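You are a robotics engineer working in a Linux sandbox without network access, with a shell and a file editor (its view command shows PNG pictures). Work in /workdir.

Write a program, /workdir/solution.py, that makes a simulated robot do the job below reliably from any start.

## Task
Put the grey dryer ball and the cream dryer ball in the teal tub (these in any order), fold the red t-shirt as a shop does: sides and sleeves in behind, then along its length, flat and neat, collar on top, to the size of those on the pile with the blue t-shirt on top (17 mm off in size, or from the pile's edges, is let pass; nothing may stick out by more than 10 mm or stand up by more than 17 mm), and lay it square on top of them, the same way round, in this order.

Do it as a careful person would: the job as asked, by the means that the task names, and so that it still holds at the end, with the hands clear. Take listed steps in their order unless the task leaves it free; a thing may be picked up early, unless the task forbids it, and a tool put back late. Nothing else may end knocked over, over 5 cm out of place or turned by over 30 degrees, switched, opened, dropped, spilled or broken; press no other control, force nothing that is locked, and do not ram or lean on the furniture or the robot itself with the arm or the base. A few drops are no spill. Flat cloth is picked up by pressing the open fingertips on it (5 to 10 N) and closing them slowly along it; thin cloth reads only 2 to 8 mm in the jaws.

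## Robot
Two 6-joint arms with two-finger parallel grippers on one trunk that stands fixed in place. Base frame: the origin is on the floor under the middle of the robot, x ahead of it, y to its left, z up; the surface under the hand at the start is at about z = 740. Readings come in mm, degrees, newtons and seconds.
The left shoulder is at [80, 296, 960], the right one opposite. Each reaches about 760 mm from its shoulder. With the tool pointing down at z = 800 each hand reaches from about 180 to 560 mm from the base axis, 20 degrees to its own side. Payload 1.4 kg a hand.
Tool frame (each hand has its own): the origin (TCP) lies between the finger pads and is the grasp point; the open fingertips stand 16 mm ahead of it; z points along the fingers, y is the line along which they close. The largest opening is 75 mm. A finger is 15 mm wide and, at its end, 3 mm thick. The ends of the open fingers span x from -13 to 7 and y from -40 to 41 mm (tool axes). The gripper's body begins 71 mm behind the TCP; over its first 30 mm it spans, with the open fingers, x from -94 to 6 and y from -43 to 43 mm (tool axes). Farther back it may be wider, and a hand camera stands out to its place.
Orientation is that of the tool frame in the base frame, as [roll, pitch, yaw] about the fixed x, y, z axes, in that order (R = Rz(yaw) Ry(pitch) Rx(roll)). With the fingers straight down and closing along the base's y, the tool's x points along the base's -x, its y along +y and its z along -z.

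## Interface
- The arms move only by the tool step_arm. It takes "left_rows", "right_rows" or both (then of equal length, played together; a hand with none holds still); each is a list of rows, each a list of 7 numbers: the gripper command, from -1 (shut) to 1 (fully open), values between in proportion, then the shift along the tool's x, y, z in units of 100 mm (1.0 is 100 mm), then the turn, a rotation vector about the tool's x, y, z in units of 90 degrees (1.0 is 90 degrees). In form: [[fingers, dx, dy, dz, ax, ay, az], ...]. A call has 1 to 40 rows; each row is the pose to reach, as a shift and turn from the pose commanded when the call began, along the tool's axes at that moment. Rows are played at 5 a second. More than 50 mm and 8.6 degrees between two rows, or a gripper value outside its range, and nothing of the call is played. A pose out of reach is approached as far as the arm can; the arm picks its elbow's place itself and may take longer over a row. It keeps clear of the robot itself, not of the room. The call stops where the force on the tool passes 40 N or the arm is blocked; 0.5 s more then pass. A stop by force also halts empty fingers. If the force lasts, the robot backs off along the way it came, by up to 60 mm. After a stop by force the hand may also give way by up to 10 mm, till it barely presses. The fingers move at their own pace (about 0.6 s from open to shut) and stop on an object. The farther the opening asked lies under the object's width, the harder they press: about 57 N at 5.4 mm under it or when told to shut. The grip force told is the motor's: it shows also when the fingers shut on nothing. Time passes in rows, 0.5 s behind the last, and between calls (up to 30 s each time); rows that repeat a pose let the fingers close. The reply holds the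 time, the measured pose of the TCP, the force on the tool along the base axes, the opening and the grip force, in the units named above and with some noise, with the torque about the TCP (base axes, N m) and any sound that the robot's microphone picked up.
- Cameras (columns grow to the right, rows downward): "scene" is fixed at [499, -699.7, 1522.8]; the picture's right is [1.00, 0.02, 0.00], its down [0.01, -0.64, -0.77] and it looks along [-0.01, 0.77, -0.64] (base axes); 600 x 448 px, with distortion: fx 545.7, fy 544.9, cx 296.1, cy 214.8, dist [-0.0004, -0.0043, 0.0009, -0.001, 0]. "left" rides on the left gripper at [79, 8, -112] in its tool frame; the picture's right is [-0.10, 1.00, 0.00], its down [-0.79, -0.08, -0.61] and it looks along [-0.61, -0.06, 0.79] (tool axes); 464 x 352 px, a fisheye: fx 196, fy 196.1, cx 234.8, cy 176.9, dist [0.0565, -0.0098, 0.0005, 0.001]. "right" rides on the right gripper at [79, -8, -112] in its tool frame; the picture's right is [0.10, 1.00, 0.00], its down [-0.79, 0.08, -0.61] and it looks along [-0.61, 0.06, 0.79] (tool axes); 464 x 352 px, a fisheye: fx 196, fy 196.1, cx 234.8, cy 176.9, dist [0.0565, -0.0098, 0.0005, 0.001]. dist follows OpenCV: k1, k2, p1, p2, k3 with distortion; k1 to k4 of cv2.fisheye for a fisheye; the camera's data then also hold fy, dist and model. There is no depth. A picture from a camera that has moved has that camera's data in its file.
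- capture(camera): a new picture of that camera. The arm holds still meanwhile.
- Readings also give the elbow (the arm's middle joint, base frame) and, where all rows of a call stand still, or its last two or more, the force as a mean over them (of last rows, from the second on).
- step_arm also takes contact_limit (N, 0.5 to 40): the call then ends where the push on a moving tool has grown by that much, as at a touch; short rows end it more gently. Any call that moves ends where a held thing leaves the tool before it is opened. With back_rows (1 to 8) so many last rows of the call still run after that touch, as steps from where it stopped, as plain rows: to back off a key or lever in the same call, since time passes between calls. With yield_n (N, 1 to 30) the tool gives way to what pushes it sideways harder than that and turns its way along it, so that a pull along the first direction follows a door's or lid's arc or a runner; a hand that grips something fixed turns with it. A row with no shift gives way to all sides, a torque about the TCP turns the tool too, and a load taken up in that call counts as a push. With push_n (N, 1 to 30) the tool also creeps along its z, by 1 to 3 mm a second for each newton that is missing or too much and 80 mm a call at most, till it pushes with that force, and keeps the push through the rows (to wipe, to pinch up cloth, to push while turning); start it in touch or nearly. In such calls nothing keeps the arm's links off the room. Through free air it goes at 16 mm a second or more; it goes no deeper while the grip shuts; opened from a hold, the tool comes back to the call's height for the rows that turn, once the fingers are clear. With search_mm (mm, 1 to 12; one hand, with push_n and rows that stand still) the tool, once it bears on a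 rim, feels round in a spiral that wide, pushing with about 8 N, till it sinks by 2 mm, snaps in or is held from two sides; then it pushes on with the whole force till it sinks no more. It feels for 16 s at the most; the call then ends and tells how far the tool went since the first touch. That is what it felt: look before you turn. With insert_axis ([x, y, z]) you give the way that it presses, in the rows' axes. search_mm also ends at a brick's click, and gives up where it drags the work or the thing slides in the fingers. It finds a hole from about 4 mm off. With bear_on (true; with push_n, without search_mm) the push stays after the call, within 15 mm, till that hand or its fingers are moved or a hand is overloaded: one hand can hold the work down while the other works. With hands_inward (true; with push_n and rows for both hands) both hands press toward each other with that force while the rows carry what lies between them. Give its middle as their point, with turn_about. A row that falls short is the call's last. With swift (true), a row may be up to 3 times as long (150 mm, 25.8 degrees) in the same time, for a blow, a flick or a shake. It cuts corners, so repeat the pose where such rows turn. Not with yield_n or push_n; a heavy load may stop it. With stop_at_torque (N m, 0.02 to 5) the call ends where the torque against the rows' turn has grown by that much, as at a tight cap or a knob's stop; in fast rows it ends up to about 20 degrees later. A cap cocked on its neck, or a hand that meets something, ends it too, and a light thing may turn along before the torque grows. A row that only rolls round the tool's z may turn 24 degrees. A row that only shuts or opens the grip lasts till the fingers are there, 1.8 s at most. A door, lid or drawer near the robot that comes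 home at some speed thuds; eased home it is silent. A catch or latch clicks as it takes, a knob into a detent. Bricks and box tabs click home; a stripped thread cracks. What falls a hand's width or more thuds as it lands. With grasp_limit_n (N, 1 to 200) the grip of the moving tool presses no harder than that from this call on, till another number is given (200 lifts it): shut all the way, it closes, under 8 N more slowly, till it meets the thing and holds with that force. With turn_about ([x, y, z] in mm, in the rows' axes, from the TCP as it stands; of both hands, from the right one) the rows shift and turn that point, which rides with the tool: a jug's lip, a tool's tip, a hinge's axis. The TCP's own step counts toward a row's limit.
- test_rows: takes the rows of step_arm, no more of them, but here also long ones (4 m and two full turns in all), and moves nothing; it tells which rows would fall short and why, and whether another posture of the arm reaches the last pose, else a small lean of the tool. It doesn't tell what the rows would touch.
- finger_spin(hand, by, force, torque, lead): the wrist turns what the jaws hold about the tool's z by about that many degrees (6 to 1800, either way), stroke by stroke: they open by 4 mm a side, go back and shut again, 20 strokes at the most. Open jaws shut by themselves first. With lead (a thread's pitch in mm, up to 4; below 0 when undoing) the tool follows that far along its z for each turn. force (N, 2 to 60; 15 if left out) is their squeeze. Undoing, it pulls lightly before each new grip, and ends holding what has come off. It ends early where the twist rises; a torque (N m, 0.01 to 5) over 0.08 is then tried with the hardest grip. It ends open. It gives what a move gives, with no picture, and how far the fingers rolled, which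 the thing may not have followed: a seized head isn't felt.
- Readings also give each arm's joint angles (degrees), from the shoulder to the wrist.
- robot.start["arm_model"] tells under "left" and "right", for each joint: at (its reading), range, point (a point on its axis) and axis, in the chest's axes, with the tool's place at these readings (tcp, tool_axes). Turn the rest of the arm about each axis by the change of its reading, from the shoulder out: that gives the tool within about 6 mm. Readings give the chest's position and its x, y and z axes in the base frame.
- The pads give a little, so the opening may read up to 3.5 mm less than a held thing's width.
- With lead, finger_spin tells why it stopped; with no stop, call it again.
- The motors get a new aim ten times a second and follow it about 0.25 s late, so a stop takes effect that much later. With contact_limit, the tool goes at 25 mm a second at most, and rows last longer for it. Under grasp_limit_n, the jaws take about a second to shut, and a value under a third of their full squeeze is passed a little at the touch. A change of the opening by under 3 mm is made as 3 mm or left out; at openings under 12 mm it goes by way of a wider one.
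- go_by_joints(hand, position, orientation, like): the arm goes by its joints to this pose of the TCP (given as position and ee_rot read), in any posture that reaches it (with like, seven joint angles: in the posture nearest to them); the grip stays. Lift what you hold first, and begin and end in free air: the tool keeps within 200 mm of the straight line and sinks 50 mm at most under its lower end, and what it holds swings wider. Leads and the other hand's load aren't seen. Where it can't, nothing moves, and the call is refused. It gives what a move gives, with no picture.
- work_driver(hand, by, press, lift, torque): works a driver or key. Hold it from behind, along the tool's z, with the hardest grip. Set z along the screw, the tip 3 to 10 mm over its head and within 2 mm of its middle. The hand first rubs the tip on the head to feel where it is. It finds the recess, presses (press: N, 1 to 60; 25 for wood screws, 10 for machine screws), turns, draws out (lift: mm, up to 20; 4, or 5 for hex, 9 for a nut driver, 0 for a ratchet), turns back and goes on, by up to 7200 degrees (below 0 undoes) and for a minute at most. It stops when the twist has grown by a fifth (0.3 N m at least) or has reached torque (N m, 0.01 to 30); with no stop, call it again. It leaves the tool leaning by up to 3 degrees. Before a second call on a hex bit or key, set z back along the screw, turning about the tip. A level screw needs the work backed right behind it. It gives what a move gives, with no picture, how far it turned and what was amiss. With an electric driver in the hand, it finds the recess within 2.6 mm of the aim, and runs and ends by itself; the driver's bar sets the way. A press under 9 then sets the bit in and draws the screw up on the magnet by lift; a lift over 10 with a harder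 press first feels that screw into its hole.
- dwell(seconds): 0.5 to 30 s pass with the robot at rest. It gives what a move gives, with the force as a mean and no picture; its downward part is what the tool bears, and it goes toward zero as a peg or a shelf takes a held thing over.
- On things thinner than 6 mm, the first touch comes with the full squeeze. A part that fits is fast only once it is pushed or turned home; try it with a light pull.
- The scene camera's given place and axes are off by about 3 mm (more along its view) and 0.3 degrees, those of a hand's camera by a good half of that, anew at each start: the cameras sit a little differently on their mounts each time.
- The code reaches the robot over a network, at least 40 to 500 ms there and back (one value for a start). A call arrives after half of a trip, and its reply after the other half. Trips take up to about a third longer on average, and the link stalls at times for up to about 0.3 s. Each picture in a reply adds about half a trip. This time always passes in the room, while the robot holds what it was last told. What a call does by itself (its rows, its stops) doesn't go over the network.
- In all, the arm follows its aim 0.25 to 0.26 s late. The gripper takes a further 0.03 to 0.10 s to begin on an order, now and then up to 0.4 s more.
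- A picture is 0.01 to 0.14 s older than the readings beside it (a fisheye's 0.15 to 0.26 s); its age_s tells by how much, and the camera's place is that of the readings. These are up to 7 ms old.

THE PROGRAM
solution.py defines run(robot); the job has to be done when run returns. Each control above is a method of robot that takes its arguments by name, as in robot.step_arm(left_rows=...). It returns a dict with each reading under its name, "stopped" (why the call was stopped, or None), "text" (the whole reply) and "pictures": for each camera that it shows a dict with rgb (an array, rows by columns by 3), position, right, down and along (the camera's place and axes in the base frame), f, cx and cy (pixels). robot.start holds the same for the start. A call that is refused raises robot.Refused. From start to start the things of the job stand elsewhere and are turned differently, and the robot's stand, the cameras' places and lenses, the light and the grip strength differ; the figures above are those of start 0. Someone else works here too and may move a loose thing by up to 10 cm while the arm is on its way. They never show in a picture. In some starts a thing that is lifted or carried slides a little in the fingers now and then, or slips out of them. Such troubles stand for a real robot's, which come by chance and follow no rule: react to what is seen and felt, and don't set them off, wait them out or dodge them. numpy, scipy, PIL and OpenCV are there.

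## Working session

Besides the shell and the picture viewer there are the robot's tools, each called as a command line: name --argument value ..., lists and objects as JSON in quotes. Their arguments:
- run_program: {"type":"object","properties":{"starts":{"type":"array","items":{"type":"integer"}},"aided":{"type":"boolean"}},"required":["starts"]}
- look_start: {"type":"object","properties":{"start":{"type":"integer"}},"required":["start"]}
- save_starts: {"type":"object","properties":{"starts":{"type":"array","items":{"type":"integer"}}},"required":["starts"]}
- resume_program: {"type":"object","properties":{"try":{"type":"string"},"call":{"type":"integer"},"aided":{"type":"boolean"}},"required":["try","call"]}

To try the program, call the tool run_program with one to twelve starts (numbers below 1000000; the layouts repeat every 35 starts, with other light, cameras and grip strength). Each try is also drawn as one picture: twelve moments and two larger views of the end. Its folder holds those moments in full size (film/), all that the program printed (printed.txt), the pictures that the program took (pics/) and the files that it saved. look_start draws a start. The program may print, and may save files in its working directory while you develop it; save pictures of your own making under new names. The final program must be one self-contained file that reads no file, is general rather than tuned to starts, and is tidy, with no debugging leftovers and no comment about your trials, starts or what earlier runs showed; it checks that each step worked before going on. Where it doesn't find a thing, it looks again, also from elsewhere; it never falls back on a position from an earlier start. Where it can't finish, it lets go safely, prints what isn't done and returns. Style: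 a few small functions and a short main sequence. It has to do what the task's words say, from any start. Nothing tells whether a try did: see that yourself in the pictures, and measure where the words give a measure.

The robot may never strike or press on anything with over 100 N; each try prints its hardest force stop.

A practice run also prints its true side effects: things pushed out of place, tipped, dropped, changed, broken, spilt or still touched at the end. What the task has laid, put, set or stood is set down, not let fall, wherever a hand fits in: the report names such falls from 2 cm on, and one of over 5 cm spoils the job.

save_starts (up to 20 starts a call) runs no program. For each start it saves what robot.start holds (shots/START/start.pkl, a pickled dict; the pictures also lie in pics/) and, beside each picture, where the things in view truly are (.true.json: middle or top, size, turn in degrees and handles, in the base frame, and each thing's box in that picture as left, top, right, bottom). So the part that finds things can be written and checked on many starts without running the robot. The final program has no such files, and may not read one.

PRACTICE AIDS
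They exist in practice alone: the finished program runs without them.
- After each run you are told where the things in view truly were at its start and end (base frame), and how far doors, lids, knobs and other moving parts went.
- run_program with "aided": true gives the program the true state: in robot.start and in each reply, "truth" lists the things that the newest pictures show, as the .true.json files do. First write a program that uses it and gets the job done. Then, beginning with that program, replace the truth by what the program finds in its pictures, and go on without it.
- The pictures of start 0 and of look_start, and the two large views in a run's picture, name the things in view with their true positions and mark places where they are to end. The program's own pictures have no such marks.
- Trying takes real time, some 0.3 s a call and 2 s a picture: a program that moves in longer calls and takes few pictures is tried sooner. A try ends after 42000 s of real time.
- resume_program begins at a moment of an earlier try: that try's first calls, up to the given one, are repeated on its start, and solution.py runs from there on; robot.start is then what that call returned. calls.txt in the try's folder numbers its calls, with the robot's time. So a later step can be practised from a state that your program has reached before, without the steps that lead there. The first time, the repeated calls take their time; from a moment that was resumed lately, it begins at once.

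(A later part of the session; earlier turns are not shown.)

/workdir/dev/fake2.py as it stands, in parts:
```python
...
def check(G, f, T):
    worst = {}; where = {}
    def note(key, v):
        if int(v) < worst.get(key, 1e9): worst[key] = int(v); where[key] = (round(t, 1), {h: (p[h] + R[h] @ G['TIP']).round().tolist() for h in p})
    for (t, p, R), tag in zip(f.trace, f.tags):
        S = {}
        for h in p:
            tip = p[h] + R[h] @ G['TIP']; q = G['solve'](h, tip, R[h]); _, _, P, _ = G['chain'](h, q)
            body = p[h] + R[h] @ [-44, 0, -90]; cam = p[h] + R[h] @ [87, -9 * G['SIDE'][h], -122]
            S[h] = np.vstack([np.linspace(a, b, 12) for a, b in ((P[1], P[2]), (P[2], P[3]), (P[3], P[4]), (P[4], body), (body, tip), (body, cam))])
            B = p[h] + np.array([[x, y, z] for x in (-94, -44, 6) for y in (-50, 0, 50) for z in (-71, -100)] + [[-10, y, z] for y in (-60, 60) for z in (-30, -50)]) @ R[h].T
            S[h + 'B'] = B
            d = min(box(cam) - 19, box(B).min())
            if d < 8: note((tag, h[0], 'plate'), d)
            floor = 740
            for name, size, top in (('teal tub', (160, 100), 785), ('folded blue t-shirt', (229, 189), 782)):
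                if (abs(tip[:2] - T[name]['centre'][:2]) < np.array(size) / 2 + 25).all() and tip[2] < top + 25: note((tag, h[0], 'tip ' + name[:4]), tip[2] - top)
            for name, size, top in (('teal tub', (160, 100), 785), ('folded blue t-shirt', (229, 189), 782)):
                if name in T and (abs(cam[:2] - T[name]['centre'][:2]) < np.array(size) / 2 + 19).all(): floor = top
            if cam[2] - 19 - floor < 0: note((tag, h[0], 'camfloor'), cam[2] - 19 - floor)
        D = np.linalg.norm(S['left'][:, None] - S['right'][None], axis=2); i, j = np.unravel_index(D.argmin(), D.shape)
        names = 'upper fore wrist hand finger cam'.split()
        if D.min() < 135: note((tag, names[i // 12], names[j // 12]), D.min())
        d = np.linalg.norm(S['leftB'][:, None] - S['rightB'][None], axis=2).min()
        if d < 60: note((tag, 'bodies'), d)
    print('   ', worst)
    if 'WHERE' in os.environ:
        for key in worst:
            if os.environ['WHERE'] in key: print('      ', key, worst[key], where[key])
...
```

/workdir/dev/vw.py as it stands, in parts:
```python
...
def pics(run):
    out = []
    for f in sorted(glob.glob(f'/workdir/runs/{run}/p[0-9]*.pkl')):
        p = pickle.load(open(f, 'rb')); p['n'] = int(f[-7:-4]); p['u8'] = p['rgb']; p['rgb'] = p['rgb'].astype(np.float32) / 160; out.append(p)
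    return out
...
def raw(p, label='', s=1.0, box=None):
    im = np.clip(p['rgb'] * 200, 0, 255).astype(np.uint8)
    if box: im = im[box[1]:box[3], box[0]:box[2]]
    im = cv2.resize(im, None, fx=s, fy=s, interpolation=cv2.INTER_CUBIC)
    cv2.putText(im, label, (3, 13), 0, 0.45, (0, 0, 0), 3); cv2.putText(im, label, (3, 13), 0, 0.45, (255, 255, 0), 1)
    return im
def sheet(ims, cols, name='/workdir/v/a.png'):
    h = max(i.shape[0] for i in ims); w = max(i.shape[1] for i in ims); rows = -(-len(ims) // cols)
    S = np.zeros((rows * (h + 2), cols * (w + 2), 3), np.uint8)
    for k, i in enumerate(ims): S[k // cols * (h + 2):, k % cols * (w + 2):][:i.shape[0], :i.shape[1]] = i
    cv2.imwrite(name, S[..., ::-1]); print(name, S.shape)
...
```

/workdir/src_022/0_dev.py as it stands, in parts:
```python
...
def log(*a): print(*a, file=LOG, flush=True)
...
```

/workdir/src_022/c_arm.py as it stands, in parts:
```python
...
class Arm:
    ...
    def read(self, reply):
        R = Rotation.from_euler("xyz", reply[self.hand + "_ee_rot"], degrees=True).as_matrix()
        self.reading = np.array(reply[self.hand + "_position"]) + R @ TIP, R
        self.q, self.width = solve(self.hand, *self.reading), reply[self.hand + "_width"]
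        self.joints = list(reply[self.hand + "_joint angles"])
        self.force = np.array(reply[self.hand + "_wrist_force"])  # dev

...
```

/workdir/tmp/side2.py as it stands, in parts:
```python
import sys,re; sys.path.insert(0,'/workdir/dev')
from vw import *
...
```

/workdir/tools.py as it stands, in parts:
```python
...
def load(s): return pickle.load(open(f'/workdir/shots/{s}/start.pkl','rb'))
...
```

View /workdir/v/a.png

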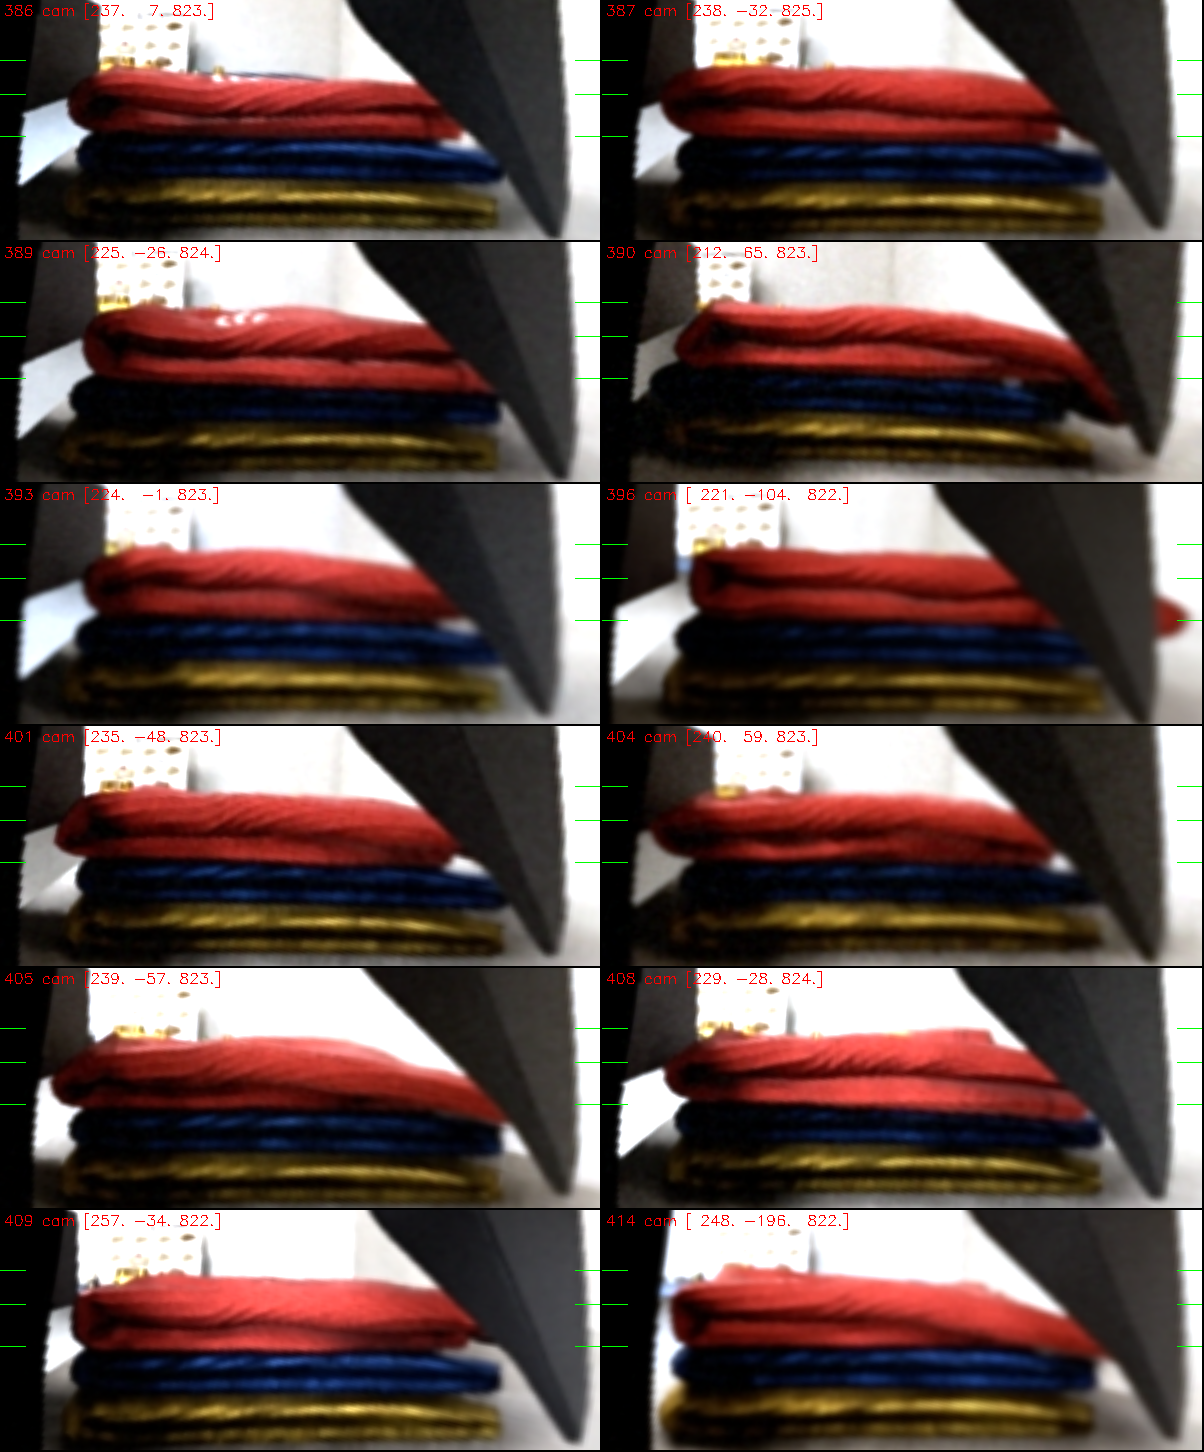

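View /workdir/v/b.png

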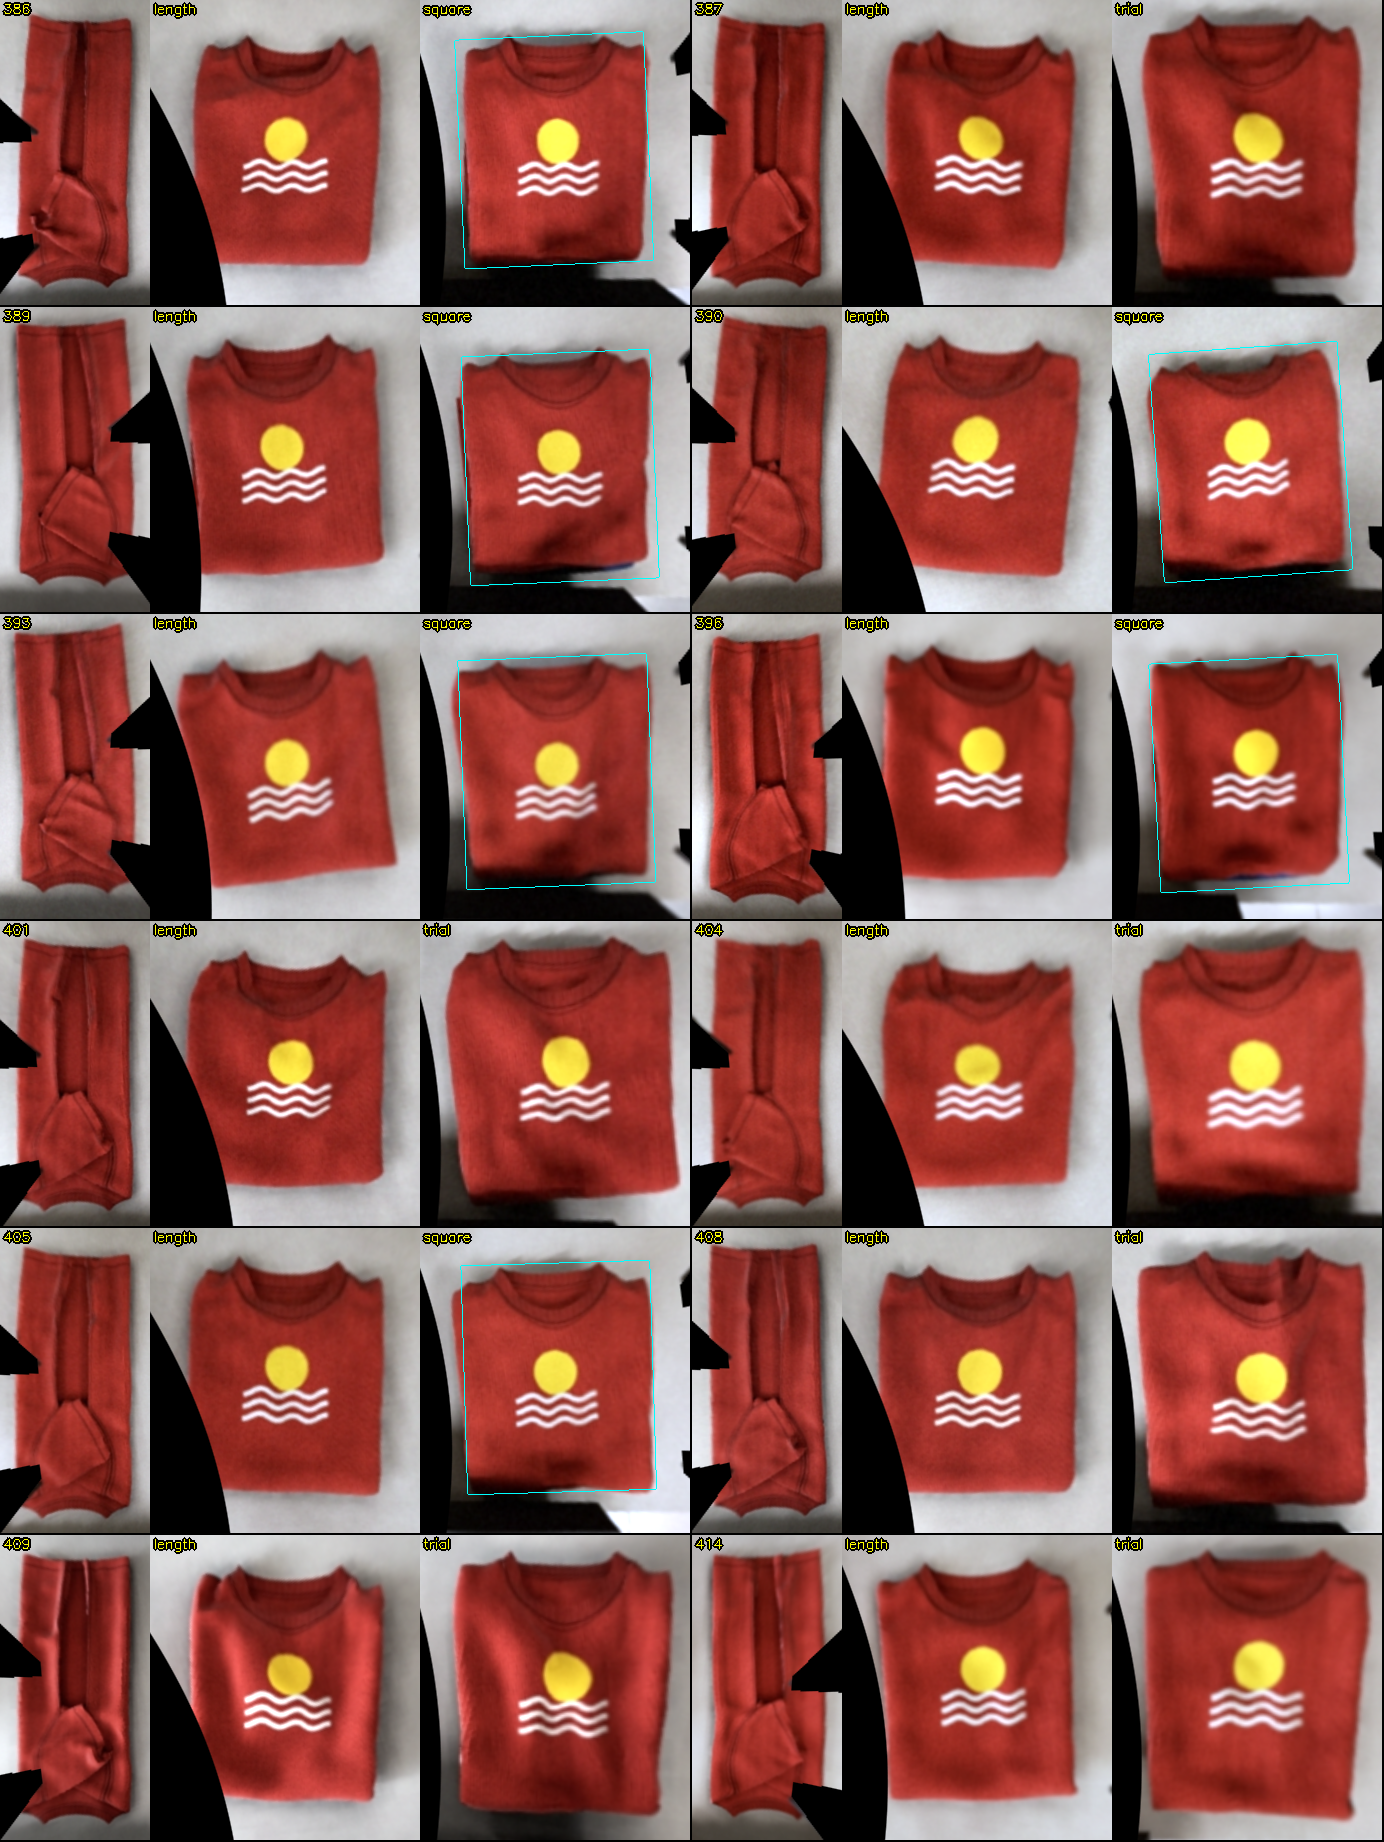

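```bash
cd /workdir; cat > tmp/m10.py <<'EOF'
import sys,re,glob; sys.path.insert(0,'/workdir/dev')
from vw import *
for d in sys.argv[1:]:
    fs=sorted(glob.glob(f'/workdir/runs/{d}/p[0-9]*.pkl'))[-22:]
    out=[];b0=None
    for f in fs:
        p=pickle.load(open(f,'rb'))
        if p['stage'] not in ('behind','draw','square') or 'folded blue t-shirt' not in p['truth']: continue
        b=p['truth']['folded blue t-shirt']; c=np.array(b['centre'])
        if b0 is None: b0=c
        if p['stage']=='behind': continue
        out.append(f"{p['tag'][:5]} {int(c[0]-b0[0])},{int(c[1]-b0[1])},{int(c[2]-b0[2])}")
    L=open(f'/workdir/runs/{d}/log.txt').read()
    seg=L[L.find('== draw'):]
    ws=re.findall(r'(pinch|carry)/play r at \[([^\]]*)\] err \[([^\]]*)\].*F \[([^\]]*)\] w ([\d.]+)',seg)
    print(d, ' | '.join(out[:5]), 'w', [w[4] for w in ws[1:6]], 'tops', re.findall(r"'top_z': (\d+)",seg)[:3])
EOF
python tmp/m10.py $(ls runs | grep -E "^0(19|20|22)_"); sed -n '/== draw/,/== square/p' runs/022_start390/log.txt | grep -v TRUTH | cut -c1-170;  sed -n '/== draw/,/== square/p' runs/022_start401/log.txt | grep -v TRUTH | cut -c1-170; sed -n '/== draw/,/== square/p' runs/021_start357/log.txt | grep -v TRUTH | cut -c1-170
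```

```text
019_start280  w [] tops []
019_start281 pinch 0,0,0 | draw_ 0,0,0 | draw_ 0,0,0 | draw_ 0,0,0 | measu 0,0,0 w ['4.0', '4.0', '3.7', '3.7', '3.7'] tops ['883', '883', '868']
019_start284 pinch 0,0,0 | draw_ 0,0,0 | draw_ 0,0,0 | draw_ 0,0,0 | measu -1,0,0 w ['3.8', '3.5', '3.5', '3.5', '3.5'] tops ['878', '877', '863']
019_start286 pinch 0,0,0 | draw_ 0,0,0 | draw_ 0,0,0 | draw_ -1,0,0 | measu -1,0,0 w ['4.0', '3.7', '3.7', '3.7', '3.7'] tops ['872', '875', '861']
019_start287 pinch 0,0,0 | draw_ 0,0,0 | draw_ 0,0,0 | draw_ 0,0,0 | measu 0,0,0 w ['3.9', '3.9', '3.9', '3.9', '3.9'] tops ['882', '881', '868']
019_start290 pinch 0,0,0 | draw_ 0,0,0 | draw_ 0,0,0 | draw_ 0,0,0 | measu 0,0,0 w ['3.6', '3.6', '3.6', '3.6', '3.6'] tops ['883', '886', '873']
019_start291 pinch 0,0,0 | draw_ 0,0,0 | draw_ 0,0,0 | draw_ -2,0,0 | measu -2,0,0 w ['3.5', '3.5', '3.5', '3.5', '3.5'] tops ['881', '884', '870']
019_start294 pinch 0,0,0 | draw_ 0,0,0 | draw_ 0,0,0 | draw_ 0,0,0 | measu 0,0,0 w ['3.8', '3.7', '3.6', '3.6', '3.6'] tops ['873', '879', '866']
019_start297 pinch 0,0,0 | draw_ 0,0,0 | draw_ 0,0,0 | draw_ -1,0,0 | measu -1,0,0 w ['4.8', '4.6', '4.6', '4.6', '4.6'] tops ['884', '885', '874']
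019_start299 pinch 0,0,0 | draw_ 0,0,0 | draw_ 0,0,0 | draw_ -1,0,0 | measu -1,0,0 w ['4.2', '3.8', '3.6', '3.6', '3.6'] tops ['882', '882', '866']
019_start309 pinch 0,0,0 | draw_ 0,0,0 | draw_ 0,0,0 | draw_ 0,0,0 | measu 0,0,0 w ['3.6', '3.6', '3.6', '3.6', '3.6'] tops ['871', '871', '858']
019_start313 pinch 0,0,0 | draw_ 0,0,0 | draw_ 0,0,0 | draw_ 0,0,0 | measu 0,0,0 w ['4.1', '3.8', '3.8', '3.8', '3.8'] tops ['868', '867', '855']
020_start315 pinch 0,0,0 | draw_ 0,0,0 | draw_ 0,0,0 | measu 0,0,0 | squar 0,0,0 w ['3.6', '3.6', '3.6', '3.6'] tops ['884', '878', '819']
020_start317 pinch 0,0,0 | draw_ 0,0,0 | draw_ 0,0,0 | measu 0,0,0 | squar 0,0,0 w ['3.4', '3.4', '3.4', '3.4'] tops ['879', '878', '821']
020_start318 pinch 0,0,0 | draw_ 0,0,0 | draw_ 0,0,0 | measu 0,0,0 | squar 0,0,0 w ['3.5', '3.5', '3.5', '3.5'] tops ['881', '875', '817']
020_start320 pinch 0,0,0 | sabot 0,0,0 | measu 0,0,0 | pinch 0,0,0 | draw_ -3,0,0 w ['4.7', '35.6', '3.1', '3.1', '3.1'] tops ['773', '773', '869']
020_start321 pinch 0,0,0 | draw_ 0,0,0 | draw_ 0,0,0 | measu -1,0,0 | squar -1,0,0 w ['3.6', '3.6', '3.6', '3.6'] tops ['871', '874', '815']
020_start325 pinch 0,0,0 | draw_ 0,0,0 | draw_ 0,0,0 | measu -6,0,0 | squar -6,0,0 w ['9.0', '4.9', '4.7', '4.7'] tops ['895', '895', '828']
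020_start327 pinch 0,0,0 | draw_ 0,0,0 | sabot 0,0,0 | measu 0,0,0 | measu 0,0,0 w ['8.4', '7.8'] tops ['869', '824', '824']
020_start329 pinch 0,0,0 | draw_ 0,0,0 | draw_ 0,0,0 | measu -8,-1,0 | measu -8,-1,0 w ['3.7', '3.4', '3.4', '3.4'] tops ['864', '871', '821']
020_start330 pinch 0,0,0 | draw_ 0,0,0 | draw_ 0,0,0 | measu 0,0,0 | squar 0,0,0 w ['4.0', '4.0', '4.0', '4.0'] tops ['874', '877', '814']
020_start332  w [] tops []
020_start337 pinch 0,0,0 | draw_ 0,0,0 | draw_ 0,0,0 | sabot 0,0,0 | measu 0,0,0 w ['3.9', '3.9', '3.9', '35.6', '4.1'] tops ['884', '887', '818']
020_start338  w [] tops []
022_start386 pinch 0,0,0 | draw_ 0,0,0 | draw_ 0,0,0 | measu 0,0,0 | squar 0,0,0 w ['4.0', '4.0', '4.0', '3.6', '3.6'] tops ['878', '881', '815']
022_start387 pinch 0,0,0 | draw_ 0,0,0 | draw_ 0,0,0 | measu 0,0,0 | squar 0,0,0 w ['3.6', '3.6', '3.6', '3.6', '3.6'] tops ['881', '883', '819']
022_start389 pinch 0,0,0 | draw_ 0,0,0 | draw_ 0,0,0 | measu 0,0,0 | squar 0,0,0 w ['4.3', '3.5', '3.5', '3.5', '3.5'] tops ['877', '879', '817']
022_start390 pinch 0,0,0 | draw_ 0,0,0 | draw_ 0,0,0 | measu -14,0,0 | squar -14,0,0 w ['9.0', '3.6', '3.6', '3.6', '3.6'] tops ['874', '875', '817']
022_start393 pinch 0,0,0 | draw_ 0,0,0 | draw_ 0,0,0 | measu 0,0,0 | squar 0,0,0 w ['8.8', '4.2', '4.2', '4.2', '4.2'] tops ['877', '878', '819']
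022_start396 pinch 0,0,0 | draw_ 0,0,0 | draw_ 0,0,0 | measu 0,0,0 | squar 0,0,0 w ['3.7', '3.7', '3.7', '3.7', '3.7'] tops ['872', '871', '818']
022_start401 pinch 0,0,0 | draw_ 0,0,0 | draw_ 0,0,0 | measu -1,0,0 | squar -1,0,0 w ['4.0', '3.8', '3.8', '3.8', '3.8'] tops ['881', '884', '818']
022_start404 pinch 0,0,0 | draw_ 0,0,0 | draw_ 0,0,0 | measu 0,0,0 | squar 0,0,0 w ['3.5', '3.5', '3.5', '3.5', '3.5'] tops ['882', '882', '816']
022_start405 pinch 0,0,0 | draw_ 0,0,0 | draw_ 0,0,0 | measu -1,0,0 | squar -1,0,0 w ['3.6', '3.6', '3.3', '3.3', '3.3'] tops ['881', '883', '818']
022_start408 pinch 0,0,0 | draw_ 0,0,0 | draw_ 0,0,0 | measu -1,0,0 | squar -1,0,0 w ['3.8', '3.8', '3.8', '3.8', '3.8'] tops ['884', '882', '816']
022_start409 pinch 0,0,0 | draw_ 0,0,0 | draw_ 0,0,0 | measu -1,0,0 | squar -1,0,0 w ['3.4', '3.4', '3.4', '3.4', '3.2'] tops ['879', '880', '820']
022_start414 pinch 0,0,0 | draw_ 0,0,0 | draw_ 0,0,0 | measu 0,0,0 | squar 0,0,0 w ['4.4', '4.4', '4.2', '4.2', '4.2'] tops ['886', '885', '821']
== draw [370.8|2979]
[373.2|2986] travel/play r at [ 435.8 -244.5  785.2] err [ 0.8 -1.4 -0.8] rot [-0.1 -0.2 -0.3] F [-0.3 -0.6  2.6] w 36.0
  pic 55 right pinch draw
  local right [-6.4  2.7  0. ] 262 tilt [0. 0. 0.] True
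[374.9|3024] pinch/play r at [ 427.5 -242.4  740. ] err [-1.2 -2.  -1. ] rot [-0.3  0.5 -0.2] F [ 0.4 -1.2  9.2] w 36.0
[376.5|3089] pinch/play r at [ 445.7 -243.4  741.3] err [ 0.3 -2.2  0.3] rot [-0.2 -0.1 -0.2] F [-7.3  0.2  7.4] w 9.0
  held {'right': array([28.7,  5.5])}
[378.1|3149] carry/play r at [ 416.6 -249.4  854. ] err [-4.5  0.9 -3. ] rot [0.  0.6 0.4] F [-0.4 -0.1 -3.8] w 3.6
  pic 56 right draw_onto draw
  trailing -5.793460931799359 46
  aside 7.821172257929135
[379.8|3224] carry/play r at [ 333.  -248.7  856.4] err [-1.1 -0.1 -0.6] rot [0.2 0.5 0.1] F [ 0.3  0.  -0.8] w 3.6
  pic 57 right draw_onto draw
  trailing -0.8594653828857446 38
  aside 4.614075151135285
[381.3|3285] carry/play r at [ 247.5 -257.1  843.7] err [-2.1  0.6  0.6] rot [0.3 0.4 0.5] F [ 1.5 -0.6 -0.5] w 3.6
[382.6|3350] carry/play r at [ 197.6 -264.6  805.7] err [-2.5  1.2  1.7] rot [0.3 0.6 0.1] F [0.7 1.8 1.6] w 3.6
[384.1|3398] draw_onto/play r at [ 219.7 -264.2  869.7] err [-1.2  0.2  0.9] rot [0.1 0.2 0.2] F [ 0.2 -1.6 -3.2] w 27.7
[385.7|3401] travel/play r at [ 286.6 -295.7  961. ] err [-0.9 -0.5 -1. ] rot [-0.2  0.3  0.2] F [ 0.4  1.6 -2.2] w 74.9
  pic 58 right measure_packet draw
  packet [ 176.3 -271.     4.8] [206.5 184.6] tips [ -2.7 216.1 -94.9  95.8]
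  OFF [-1.4  3.6  0.8]
== square [385.7|3403]
== draw [444.2|3297]
[447.3|3304] travel/play r at [ 448.6 -379.8  787.2] err [ 0.8 -0.6  1.2] rot [-0.3 -0.1 -0.2] F [-1.8  0.6  2.1] w 35.6
  pic 53 right pinch draw
  local right [-0.6  3.   0. ] 236 tilt [0. 0. 0.] True
[449.8|3345] pinch/play r at [ 446.  -378.6  741.4] err [-1.3 -2.3  0.4] rot [-0.3  0.2 -0.3] F [ 1.8 -2.   8.5] w 35.8
[451.6|3435] pinch/play r at [ 469.4 -379.   743. ] err [ 5.4 -1.5  2. ] rot [ 0.  -1.1  0. ] F [-5.   1.2  6. ] w 4.0
  held {'right': array([28.6,  5.3])}
[453.6|3531] carry/play r at [ 442.6 -379.6  853.4] err [-1.9  1.5 -3.6] rot [ 0.5  0.7 -0.2] F [-0.9 -0.1 -3.1] w 3.8
  pic 54 right draw_onto draw
  trailing -12.035747580497485 42
  aside 16.248259233671604
[456.2|3637] carry/play r at [ 331.2 -368.6  856.2] err [-1.5  1.7 -0.8] rot [0.3 0.3 0.1] F [ 4.7 -1.4 -0.8] w 3.8
  pic 55 right draw_onto draw
  trailing 6.495700339367062 42
  aside 4.202818085759648
[458.4|3735] carry/play r at [ 247.2 -384.5  843.2] err [-1.2  1.8  0.1] rot [0.5 0.4 0.2] F [ 3.8 -0.6 -1.4] w 3.8
[460.1|3816] carry/play r at [ 197.9 -390.2  805.1] err [-0.8  2.7  1.1] rot [0.6 0.2 0.3] F [1.9 1.4 2.1] w 3.8
[461.7|3879] draw_onto/play r at [ 219.1 -393.1  868.1] err [-1.2 -1.2 -0.4] rot [-0.2 -0.   0.1] F [-1.1 -0.9 -1.9] w 27.7
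[464.0|3885] travel/play r at [ 285.4 -425.2  962.3] err [-0.8 -1.2  0.3] rot [-0.4  0.2  0.2] F [-1.   0.5 -1. ] w 75.1
  pic 56 right measure_packet draw
  packet [ 174.4 -399.6    2.4] [218.8 194. ] tips [  -4.3  228.  -100.1   99.5]
  OFF [-2.  -0.9 -0.4]
== square [464.0|3887]
== draw [409.8|3455]
[412.8|3462] travel/play r at [ 504.8 -275.   787. ] err [-1.2 -1.2  1. ] rot [-0.1 -0.3  0. ] F [ 0.5 -0.1  2.4] w 35.8
  pic 53 right pinch draw
  local right [-2.5  2.8  0. ] 238 tilt [0. 0. 0.] True
[415.0|3511] pinch/play r at [ 500.8 -273.3  743.8] err [-2.8 -2.2  2.8] rot [-0.3  0.1 -0.2] F [ 0.  -0.1  8. ] w 35.8
[416.8|3610] pinch/play r at [ 526.5 -273.4  745.3] err [ 7.8 -0.5  4.3] rot [ 0.  -1.5 -0.3] F [-5.7 -0.5  6.4] w 3.9
  held {'right': array([27.2,  5.3])}
[418.6|3711] carry/play r at [ 498.7 -277.   854. ] err [-2.9 -0.6 -3. ] rot [ 0.2  0.6 -0.2] F [ 3.6 -0.4 -1.9] w 3.6
  pic 54 right draw_onto draw
  trailing -6.524915373972888 40
  aside 8.8086357548634
[421.0|3838] carry/play r at [ 380.5 -268.6  855.5] err [-0.7  0.1 -1.5] rot [0.2 0.6 0.1] F [ 4.8  0.8 -0.4] w 3.6
  pic 55 right draw_onto draw
  trailing -1.9225031810271531 42
  aside 5.817067829448671
[422.9|3945] carry/play r at [ 293.2 -271.2  841.9] err [-3.   1.3 -1.2] rot [0.1 0.6 0.1] F [ 4.   1.1 -0.4] w 3.6
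[424.5|4025] carry/play r at [ 243.  -278.   805.1] err [-3.2  0.8  1.1] rot [0.1 0.6 0.4] F [2.1 0.9 2.2] w 3.6
[426.1|4092] draw_onto/play r at [ 246.3 -278.6  877. ] err [0.1 0.2 3. ] rot [ 0.  -0.   0.2] F [-3.1  0.7 -1.8] w 27.7
[428.3|4103] travel/play r at [ 333.4 -311.1  960.5] err [-1.8  2.2 -1.5] rot [0.1 0.3 0.1] F [-3.7  1.3 -1. ] w 75.0
  pic 56 right measure_packet draw
  packet [ 219.4 -285.8    2. ] [216.4 187.8] tips [ -3.  224.6 -97.3  95.5]
  OFF [-5.8  1.3  1.5]
== square [428.3|4104]
```

```bash
cd /workdir; ls dev old tmp | head -120; nproc; grep -n "" runs/022_start390/calls.txt | sed -n 160,190p | cut -c1-140; python - <<'EOF'
import sys; sys.path.insert(0,'/workdir/dev')
from vw import *
ims=[]
for r in ('022_start390','022_start401','021_start357','019_start281'):
    P=[p for p in pics(r) if p['tag']=='draw_onto']
    for p in P[:3]:
        p['rgb']=p['whole'].astype(np.float32)/160
        ims.append(raw(p,r))
    if len(P)==2: ims.append(ims[-1]*0)
sheet(ims,3)
EOF
```

```text
dev:
e1.py
e2.py
e3.py
e4.py
e5.py
e6.py
e7.py
fake.py
fake2.py
fix7.py
fold.py
lib.py
lib0.py
tops.py
vw.py

old:
x1.py
x2.py

tmp:
a1.py
a2.py
a3.py
a4.py
b1.py
balls.pkl
bb.py
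bb2.py
c1.py
calls.pkl
clear.py
f
fix7.txt
gate.py
l1.py
l2.py
log.txt
m1.py
m10.py
m2.py
m3.py
m4.py
m5.py
m6.py
m7.py
m8.py
m9.py
plan1.py
plate.py
probe.pkl
s1.py
s2.py
s3.py
s4.py
s5.py
s6.py
s7.py
sd.py
sd2.py
side.py
side2.py
t.py
t1.py
t2.py
t3.py
t4.py
t5.py
top_a.pkl
top_b.pkl
top_c.pkl
v1.py
v2.py
v3.py
v4.py
v5.py
v6.py
v7.py
v8.py
v9.py
2
160:160 367.2 s capture
161:161 370.8 s step_arm
162:162 370.9 s capture
163:163 373.2 s step_arm
164:164 373.3 s capture
165:165 374.9 s step_arm
166:166 376.5 s step_arm
167:167 378.1 s step_arm
168:168 378.1 s capture
169:169 379.8 s step_arm
170:170 379.8 s capture
171:171 381.3 s step_arm
172:172 382.6 s step_arm
173:173 384.1 s step_arm
174:174 385.7 s step_arm
175:175 385.8 s capture
176:176 387.6 s step_arm
177:177 389.2 s step_arm
178:178 390.8 s step_arm
179:179 390.8 s capture
180:180 392.8 s step_arm
181:181 394.4 s step_arm
182:182 396.0 s step_arm
183:183 396.1 s capture
184:184 397.7 s step_arm
185:185 397.8 s capture
186:186 401.2 s step_arm
187:187 401.3 s capture
188:188 406.3 s step_arm
189:189 406.4 s capture
/workdir/v/a.png (1416, 1398, 3)
```

View /workdir/v/a.png

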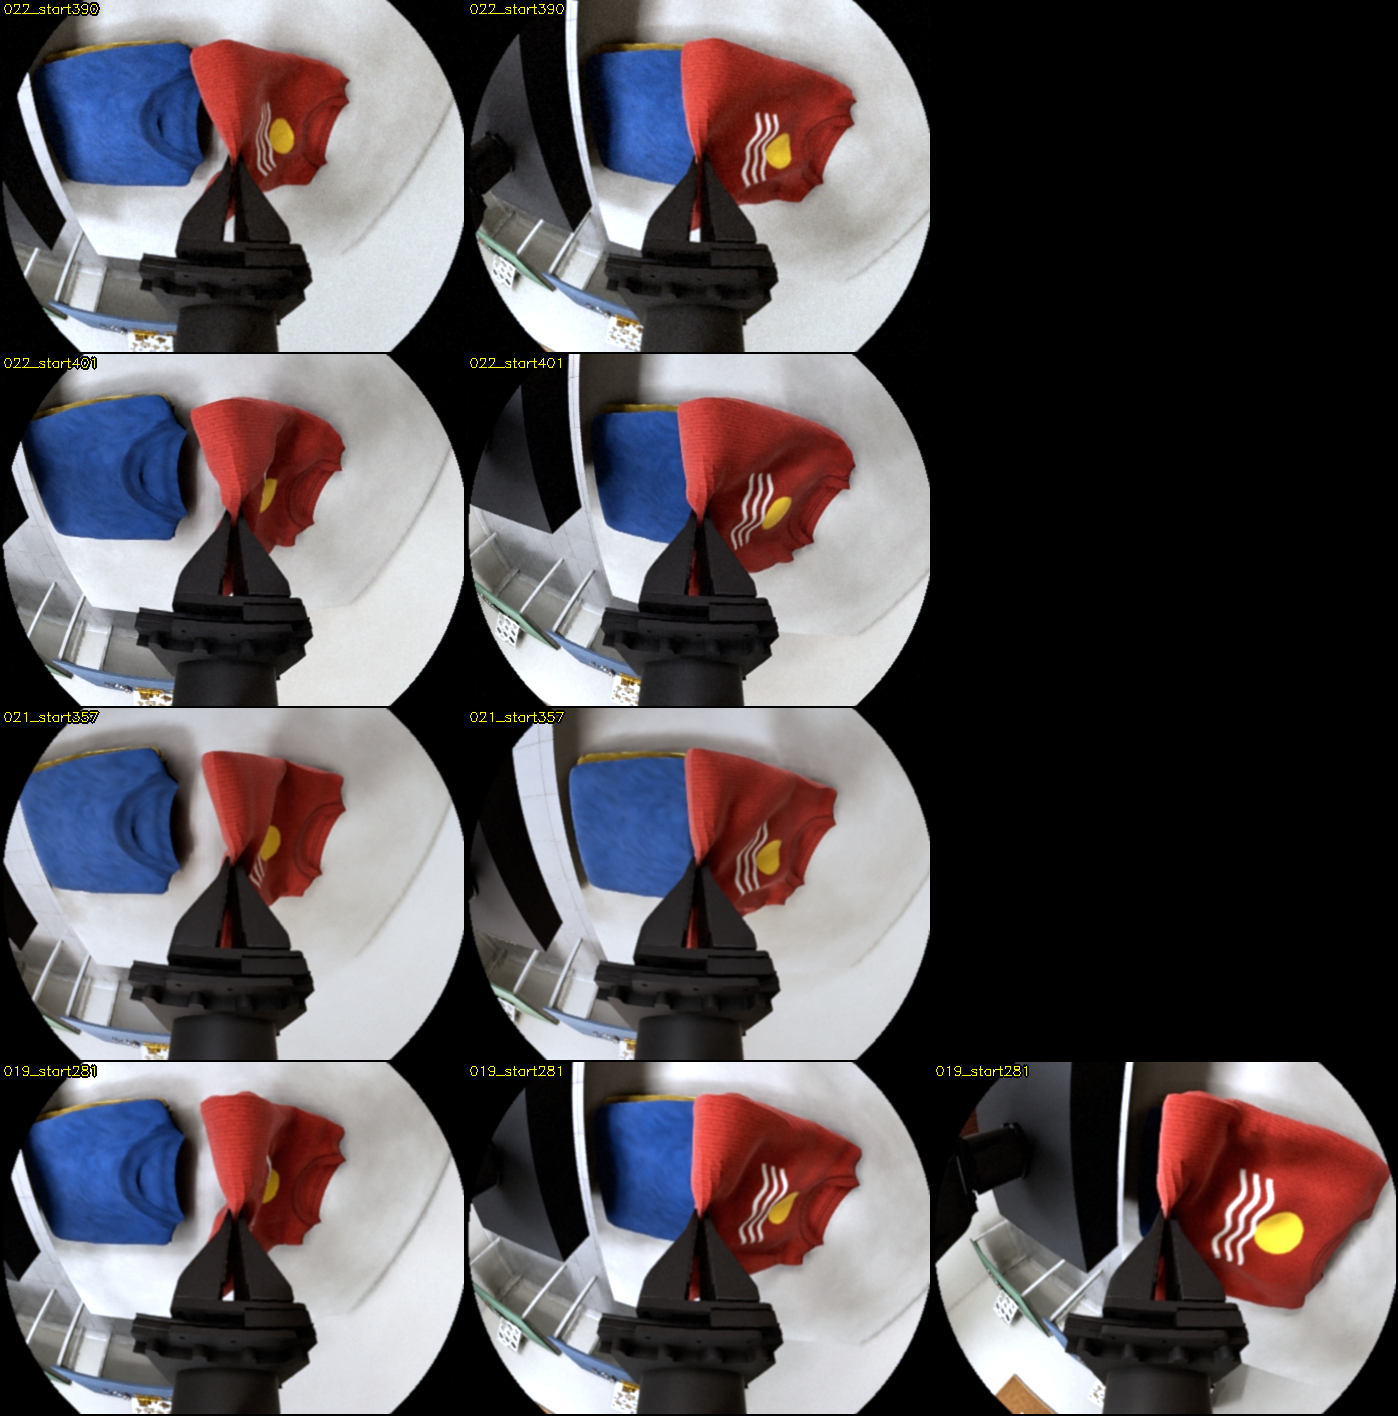

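```bash
cd /workdir && ls && wc -l src/* && cat build.sh clean.sh && cat src/head.py src/0_dev.py src/1_var.py
```

```text
build.sh
calan.py
calan2.py
calfit.pkl
clean.sh
dev
fr.py
kin.py
log.txt
old
outline.py
pics
runs
shots
solution.py
src
src_010
src_011
src_012
src_013
src_014
src_015
src_016
src_017
src_019
src_020
src_021
src_022
start0
tmp
tools.py
v
   28 src/0_dev.py
   31 src/1_var.py
  136 src/a_geo.py
  214 src/b_see.py
  217 src/c_arm.py
  140 src/d_cal.py
  119 src/e_ball.py
  428 src/f_fold.py
   38 src/g_run.py
    5 src/head.py
 1356 total
#!/bin/sh
cd /workdir/src && cat 0_dev.py 1_var.py a_geo.py b_see.py c_arm.py d_cal.py e_ball.py f_fold.py g_run.py > ../solution.py
#!/bin/sh
cd /workdir/src && cat head.py a_geo.py b_see.py c_arm.py d_cal.py e_ball.py f_fold.py g_run.py | grep -v '# dev$' > ../${1:-solution.py}
"""Put two dryer balls in the tub, fold the red t-shirt as a shop does, and lay it square on the pile.

Lengths are in mm and angles in degrees. A frame is (x, y, yaw) of a thing on the table; a shirt's frame
lies at the middle of its hem and points to its collar.
"""
import time, pickle, sys
import numpy as np
np.set_printoptions(precision=1, suppress=True, linewidth=200)
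LOG = open("log.txt", "w")
T0 = time.time()
STATE = dict(n=0, truth={}, tag="", clock=0)
def log(*a): print(*a, file=LOG, flush=True)
def trace(rig, reply, paths):
    STATE["clock"] = reply["clock"]
    tag = "/".join(sys._getframe(i).f_code.co_name for i in (3, 2))
    extra = [l[:220] for l in reply["text"].split("\n") if not l.startswith(("clock", "left_", "right_", "chest", "stops so")) and "joints allow" not in l]
    if extra: log("  TEXT", tag, extra)
    for h in paths:
        a = rig.arm[h]; p, R = a.pose(a.q, a.fix)
        log(f"[{reply['clock']:.1f}|{time.time()-T0:.0f}] {tag} {h[0]} at {p} err {p - a.aim[0]} rot {angles(R @ a.aim[1].T)} F {a.force} w {a.width}")
def keep(rig, camera, picture, reply):
    STATE["n"] += 1
    STATE["truth"].update({t["name"]: t for t in reply.get("truth") or [] if "top" not in t})
    tag = sys._getframe(2).f_code.co_name
    if tag == "look_down": tag = sys._getframe(3).f_code.co_name
    log("  pic", STATE["n"], camera, tag, STATE["tag"])
    pickle.dump(dict(picture, rgb=np.clip(picture["rgb"] * 160, 0, 255).astype(np.uint8), camera=camera, tag=tag, stage=STATE["tag"], truth=dict(STATE["truth"])), open(f"p{STATE['n']:03d}.pkl", "wb"))
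def stage(tag):
    STATE["tag"] = tag; log("==", tag, f"[{STATE['clock']:.1f}|{time.time()-T0:.0f}]")
def report(rig, look=True):
    if look: rig.look("scene")
    t = STATE["truth"].get("red t-shirt", {})
    log("TRUTH", STATE["tag"], {k: v for k, v in t.items() if k not in ("name", "box")})
LAYOUTS = {0: [274, 79, 383, -317], 1: [175, 29, 288, -333], 2: [174, -20, 286, -370], 3: [274, 29, 385, -367], 4: [175, 29, 279, -367], 5: [174, 79, 287, -266], 6: [224, 29, 336, -343], 7: [224, 79, 334, -280], 8: [174, 29, 279, -341], 9: [224, 29, 338, -333], 10: [224, -20, 335, -366], 11: [174, -70, 280, -444], 12: [274, 29, 381, -299], 13: [174, -70, 293, -447], 14: [274, -120, 391, -489], 15: [274, -70, 390, -438], 16: [174, -20, 289, -389], 17: [224, -70, 336, -433], 18: [274, 29, 396, -331], 19: [174, 79, 288, -283], 20: [174, -20, 284, -393], 21: [224, -70, 335, -480], 22: [224, -70, 328, -426], 23: [174, -20, 283, -366], 24: [174, -20, 297, -371], 25: [224, 29, 338, -333], 26: [225, -20, 336, -424], 27: [224, -70, 333, -407], 28: [224, -20, 338, -383], 29: [174, -120, 287, -531], 30: [224, -70, 335, -468], 31: [274, -70, 388, -433], 32: [274, 29, 388, -341], 33: [274, -20, 384, -412], 34: [224, 79, 340, -261]}
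BASE = dict(slip=None, press=6, tries=4, trial=None)
VARIANTS = {1: dict(), 4: dict(), 5: dict(), 8: dict(), 11: dict(), 20: dict(),
            2: dict(trial=(6, 6, 125, 0)), 16: dict(trial=(3, 6, 125, 0)), 19: dict(trial=(3, 6, 50, 55)), 23: dict(trial=(6, 6, 50, 55)), 24: dict(trial=(1.5, 6, 125, 0)), 29: dict(trial=(3, 6, 150, 0))}
def experiment(rig, packet, goal):
    report(rig, False)
    if not V["trial"]: return
    stage("trial"); V["press"], V["tries"], u, w = V["trial"]
    for way in ([12, 0, 0], [0, 12, 0]):
        nudge(rig, place(packet, [u, w], PILE_TOP + 8), np.array(way, float), packet[2] - 90, 0, 75 if w == 0 else 20)
        packet, size = measure_packet(rig, goal, PILE_TOP); log("  OFF", offset(packet, goal))
V = dict(BASE)
def choose(shirt, pile, rig):
    k = min(VARIANTS or [0], key=lambda k: np.linalg.norm(np.r_[shirt[:2], pile[:2]] + [0, 0, -2, 4] - LAYOUTS[k]))
    V.update(VARIANTS.get(k, {})); log("V", k, VARIANTS.get(k), V); log("FIX", {h: a.fix.round(3).tolist() for h, a in rig.arm.items()})
    stage("balls")
def sabotage(rig, paths):
    """Stand in for a slip: play part of the way, let one hand lose its load, and report a stop."""
    who = sys._getframe(2).f_code.co_name
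    for k, (what, role, at, skip) in enumerate(V["slip"] or []):
        hand = role if role in SIDE else HAND[STATE.get("side", 1) * (1 if role == "far" else -1)]
        if what != who or hand not in paths: continue
        if skip:
            V["slip"][k] = (what, role, at, skip - 1); continue
        V["slip"].pop(k); log("  SLIP", what, hand, at, "of", len(paths[hand]))
        rig.play({h: path[:at] for h, path in paths.items()})
        p, R, _ = rig.at(hand); wide = 62 if what == "carry_ball" else 22
        rig.play({hand: [(p, R, wide)] * 3 + [(p - R[:, 2] * 15 + 12 * UP, R, wide)] * 2 + [(p - R[:, 2] * 15 + 12 * UP, R, 0)] * 5})
        rig.look("scene"); report(rig, False)
        return True
    return False
```

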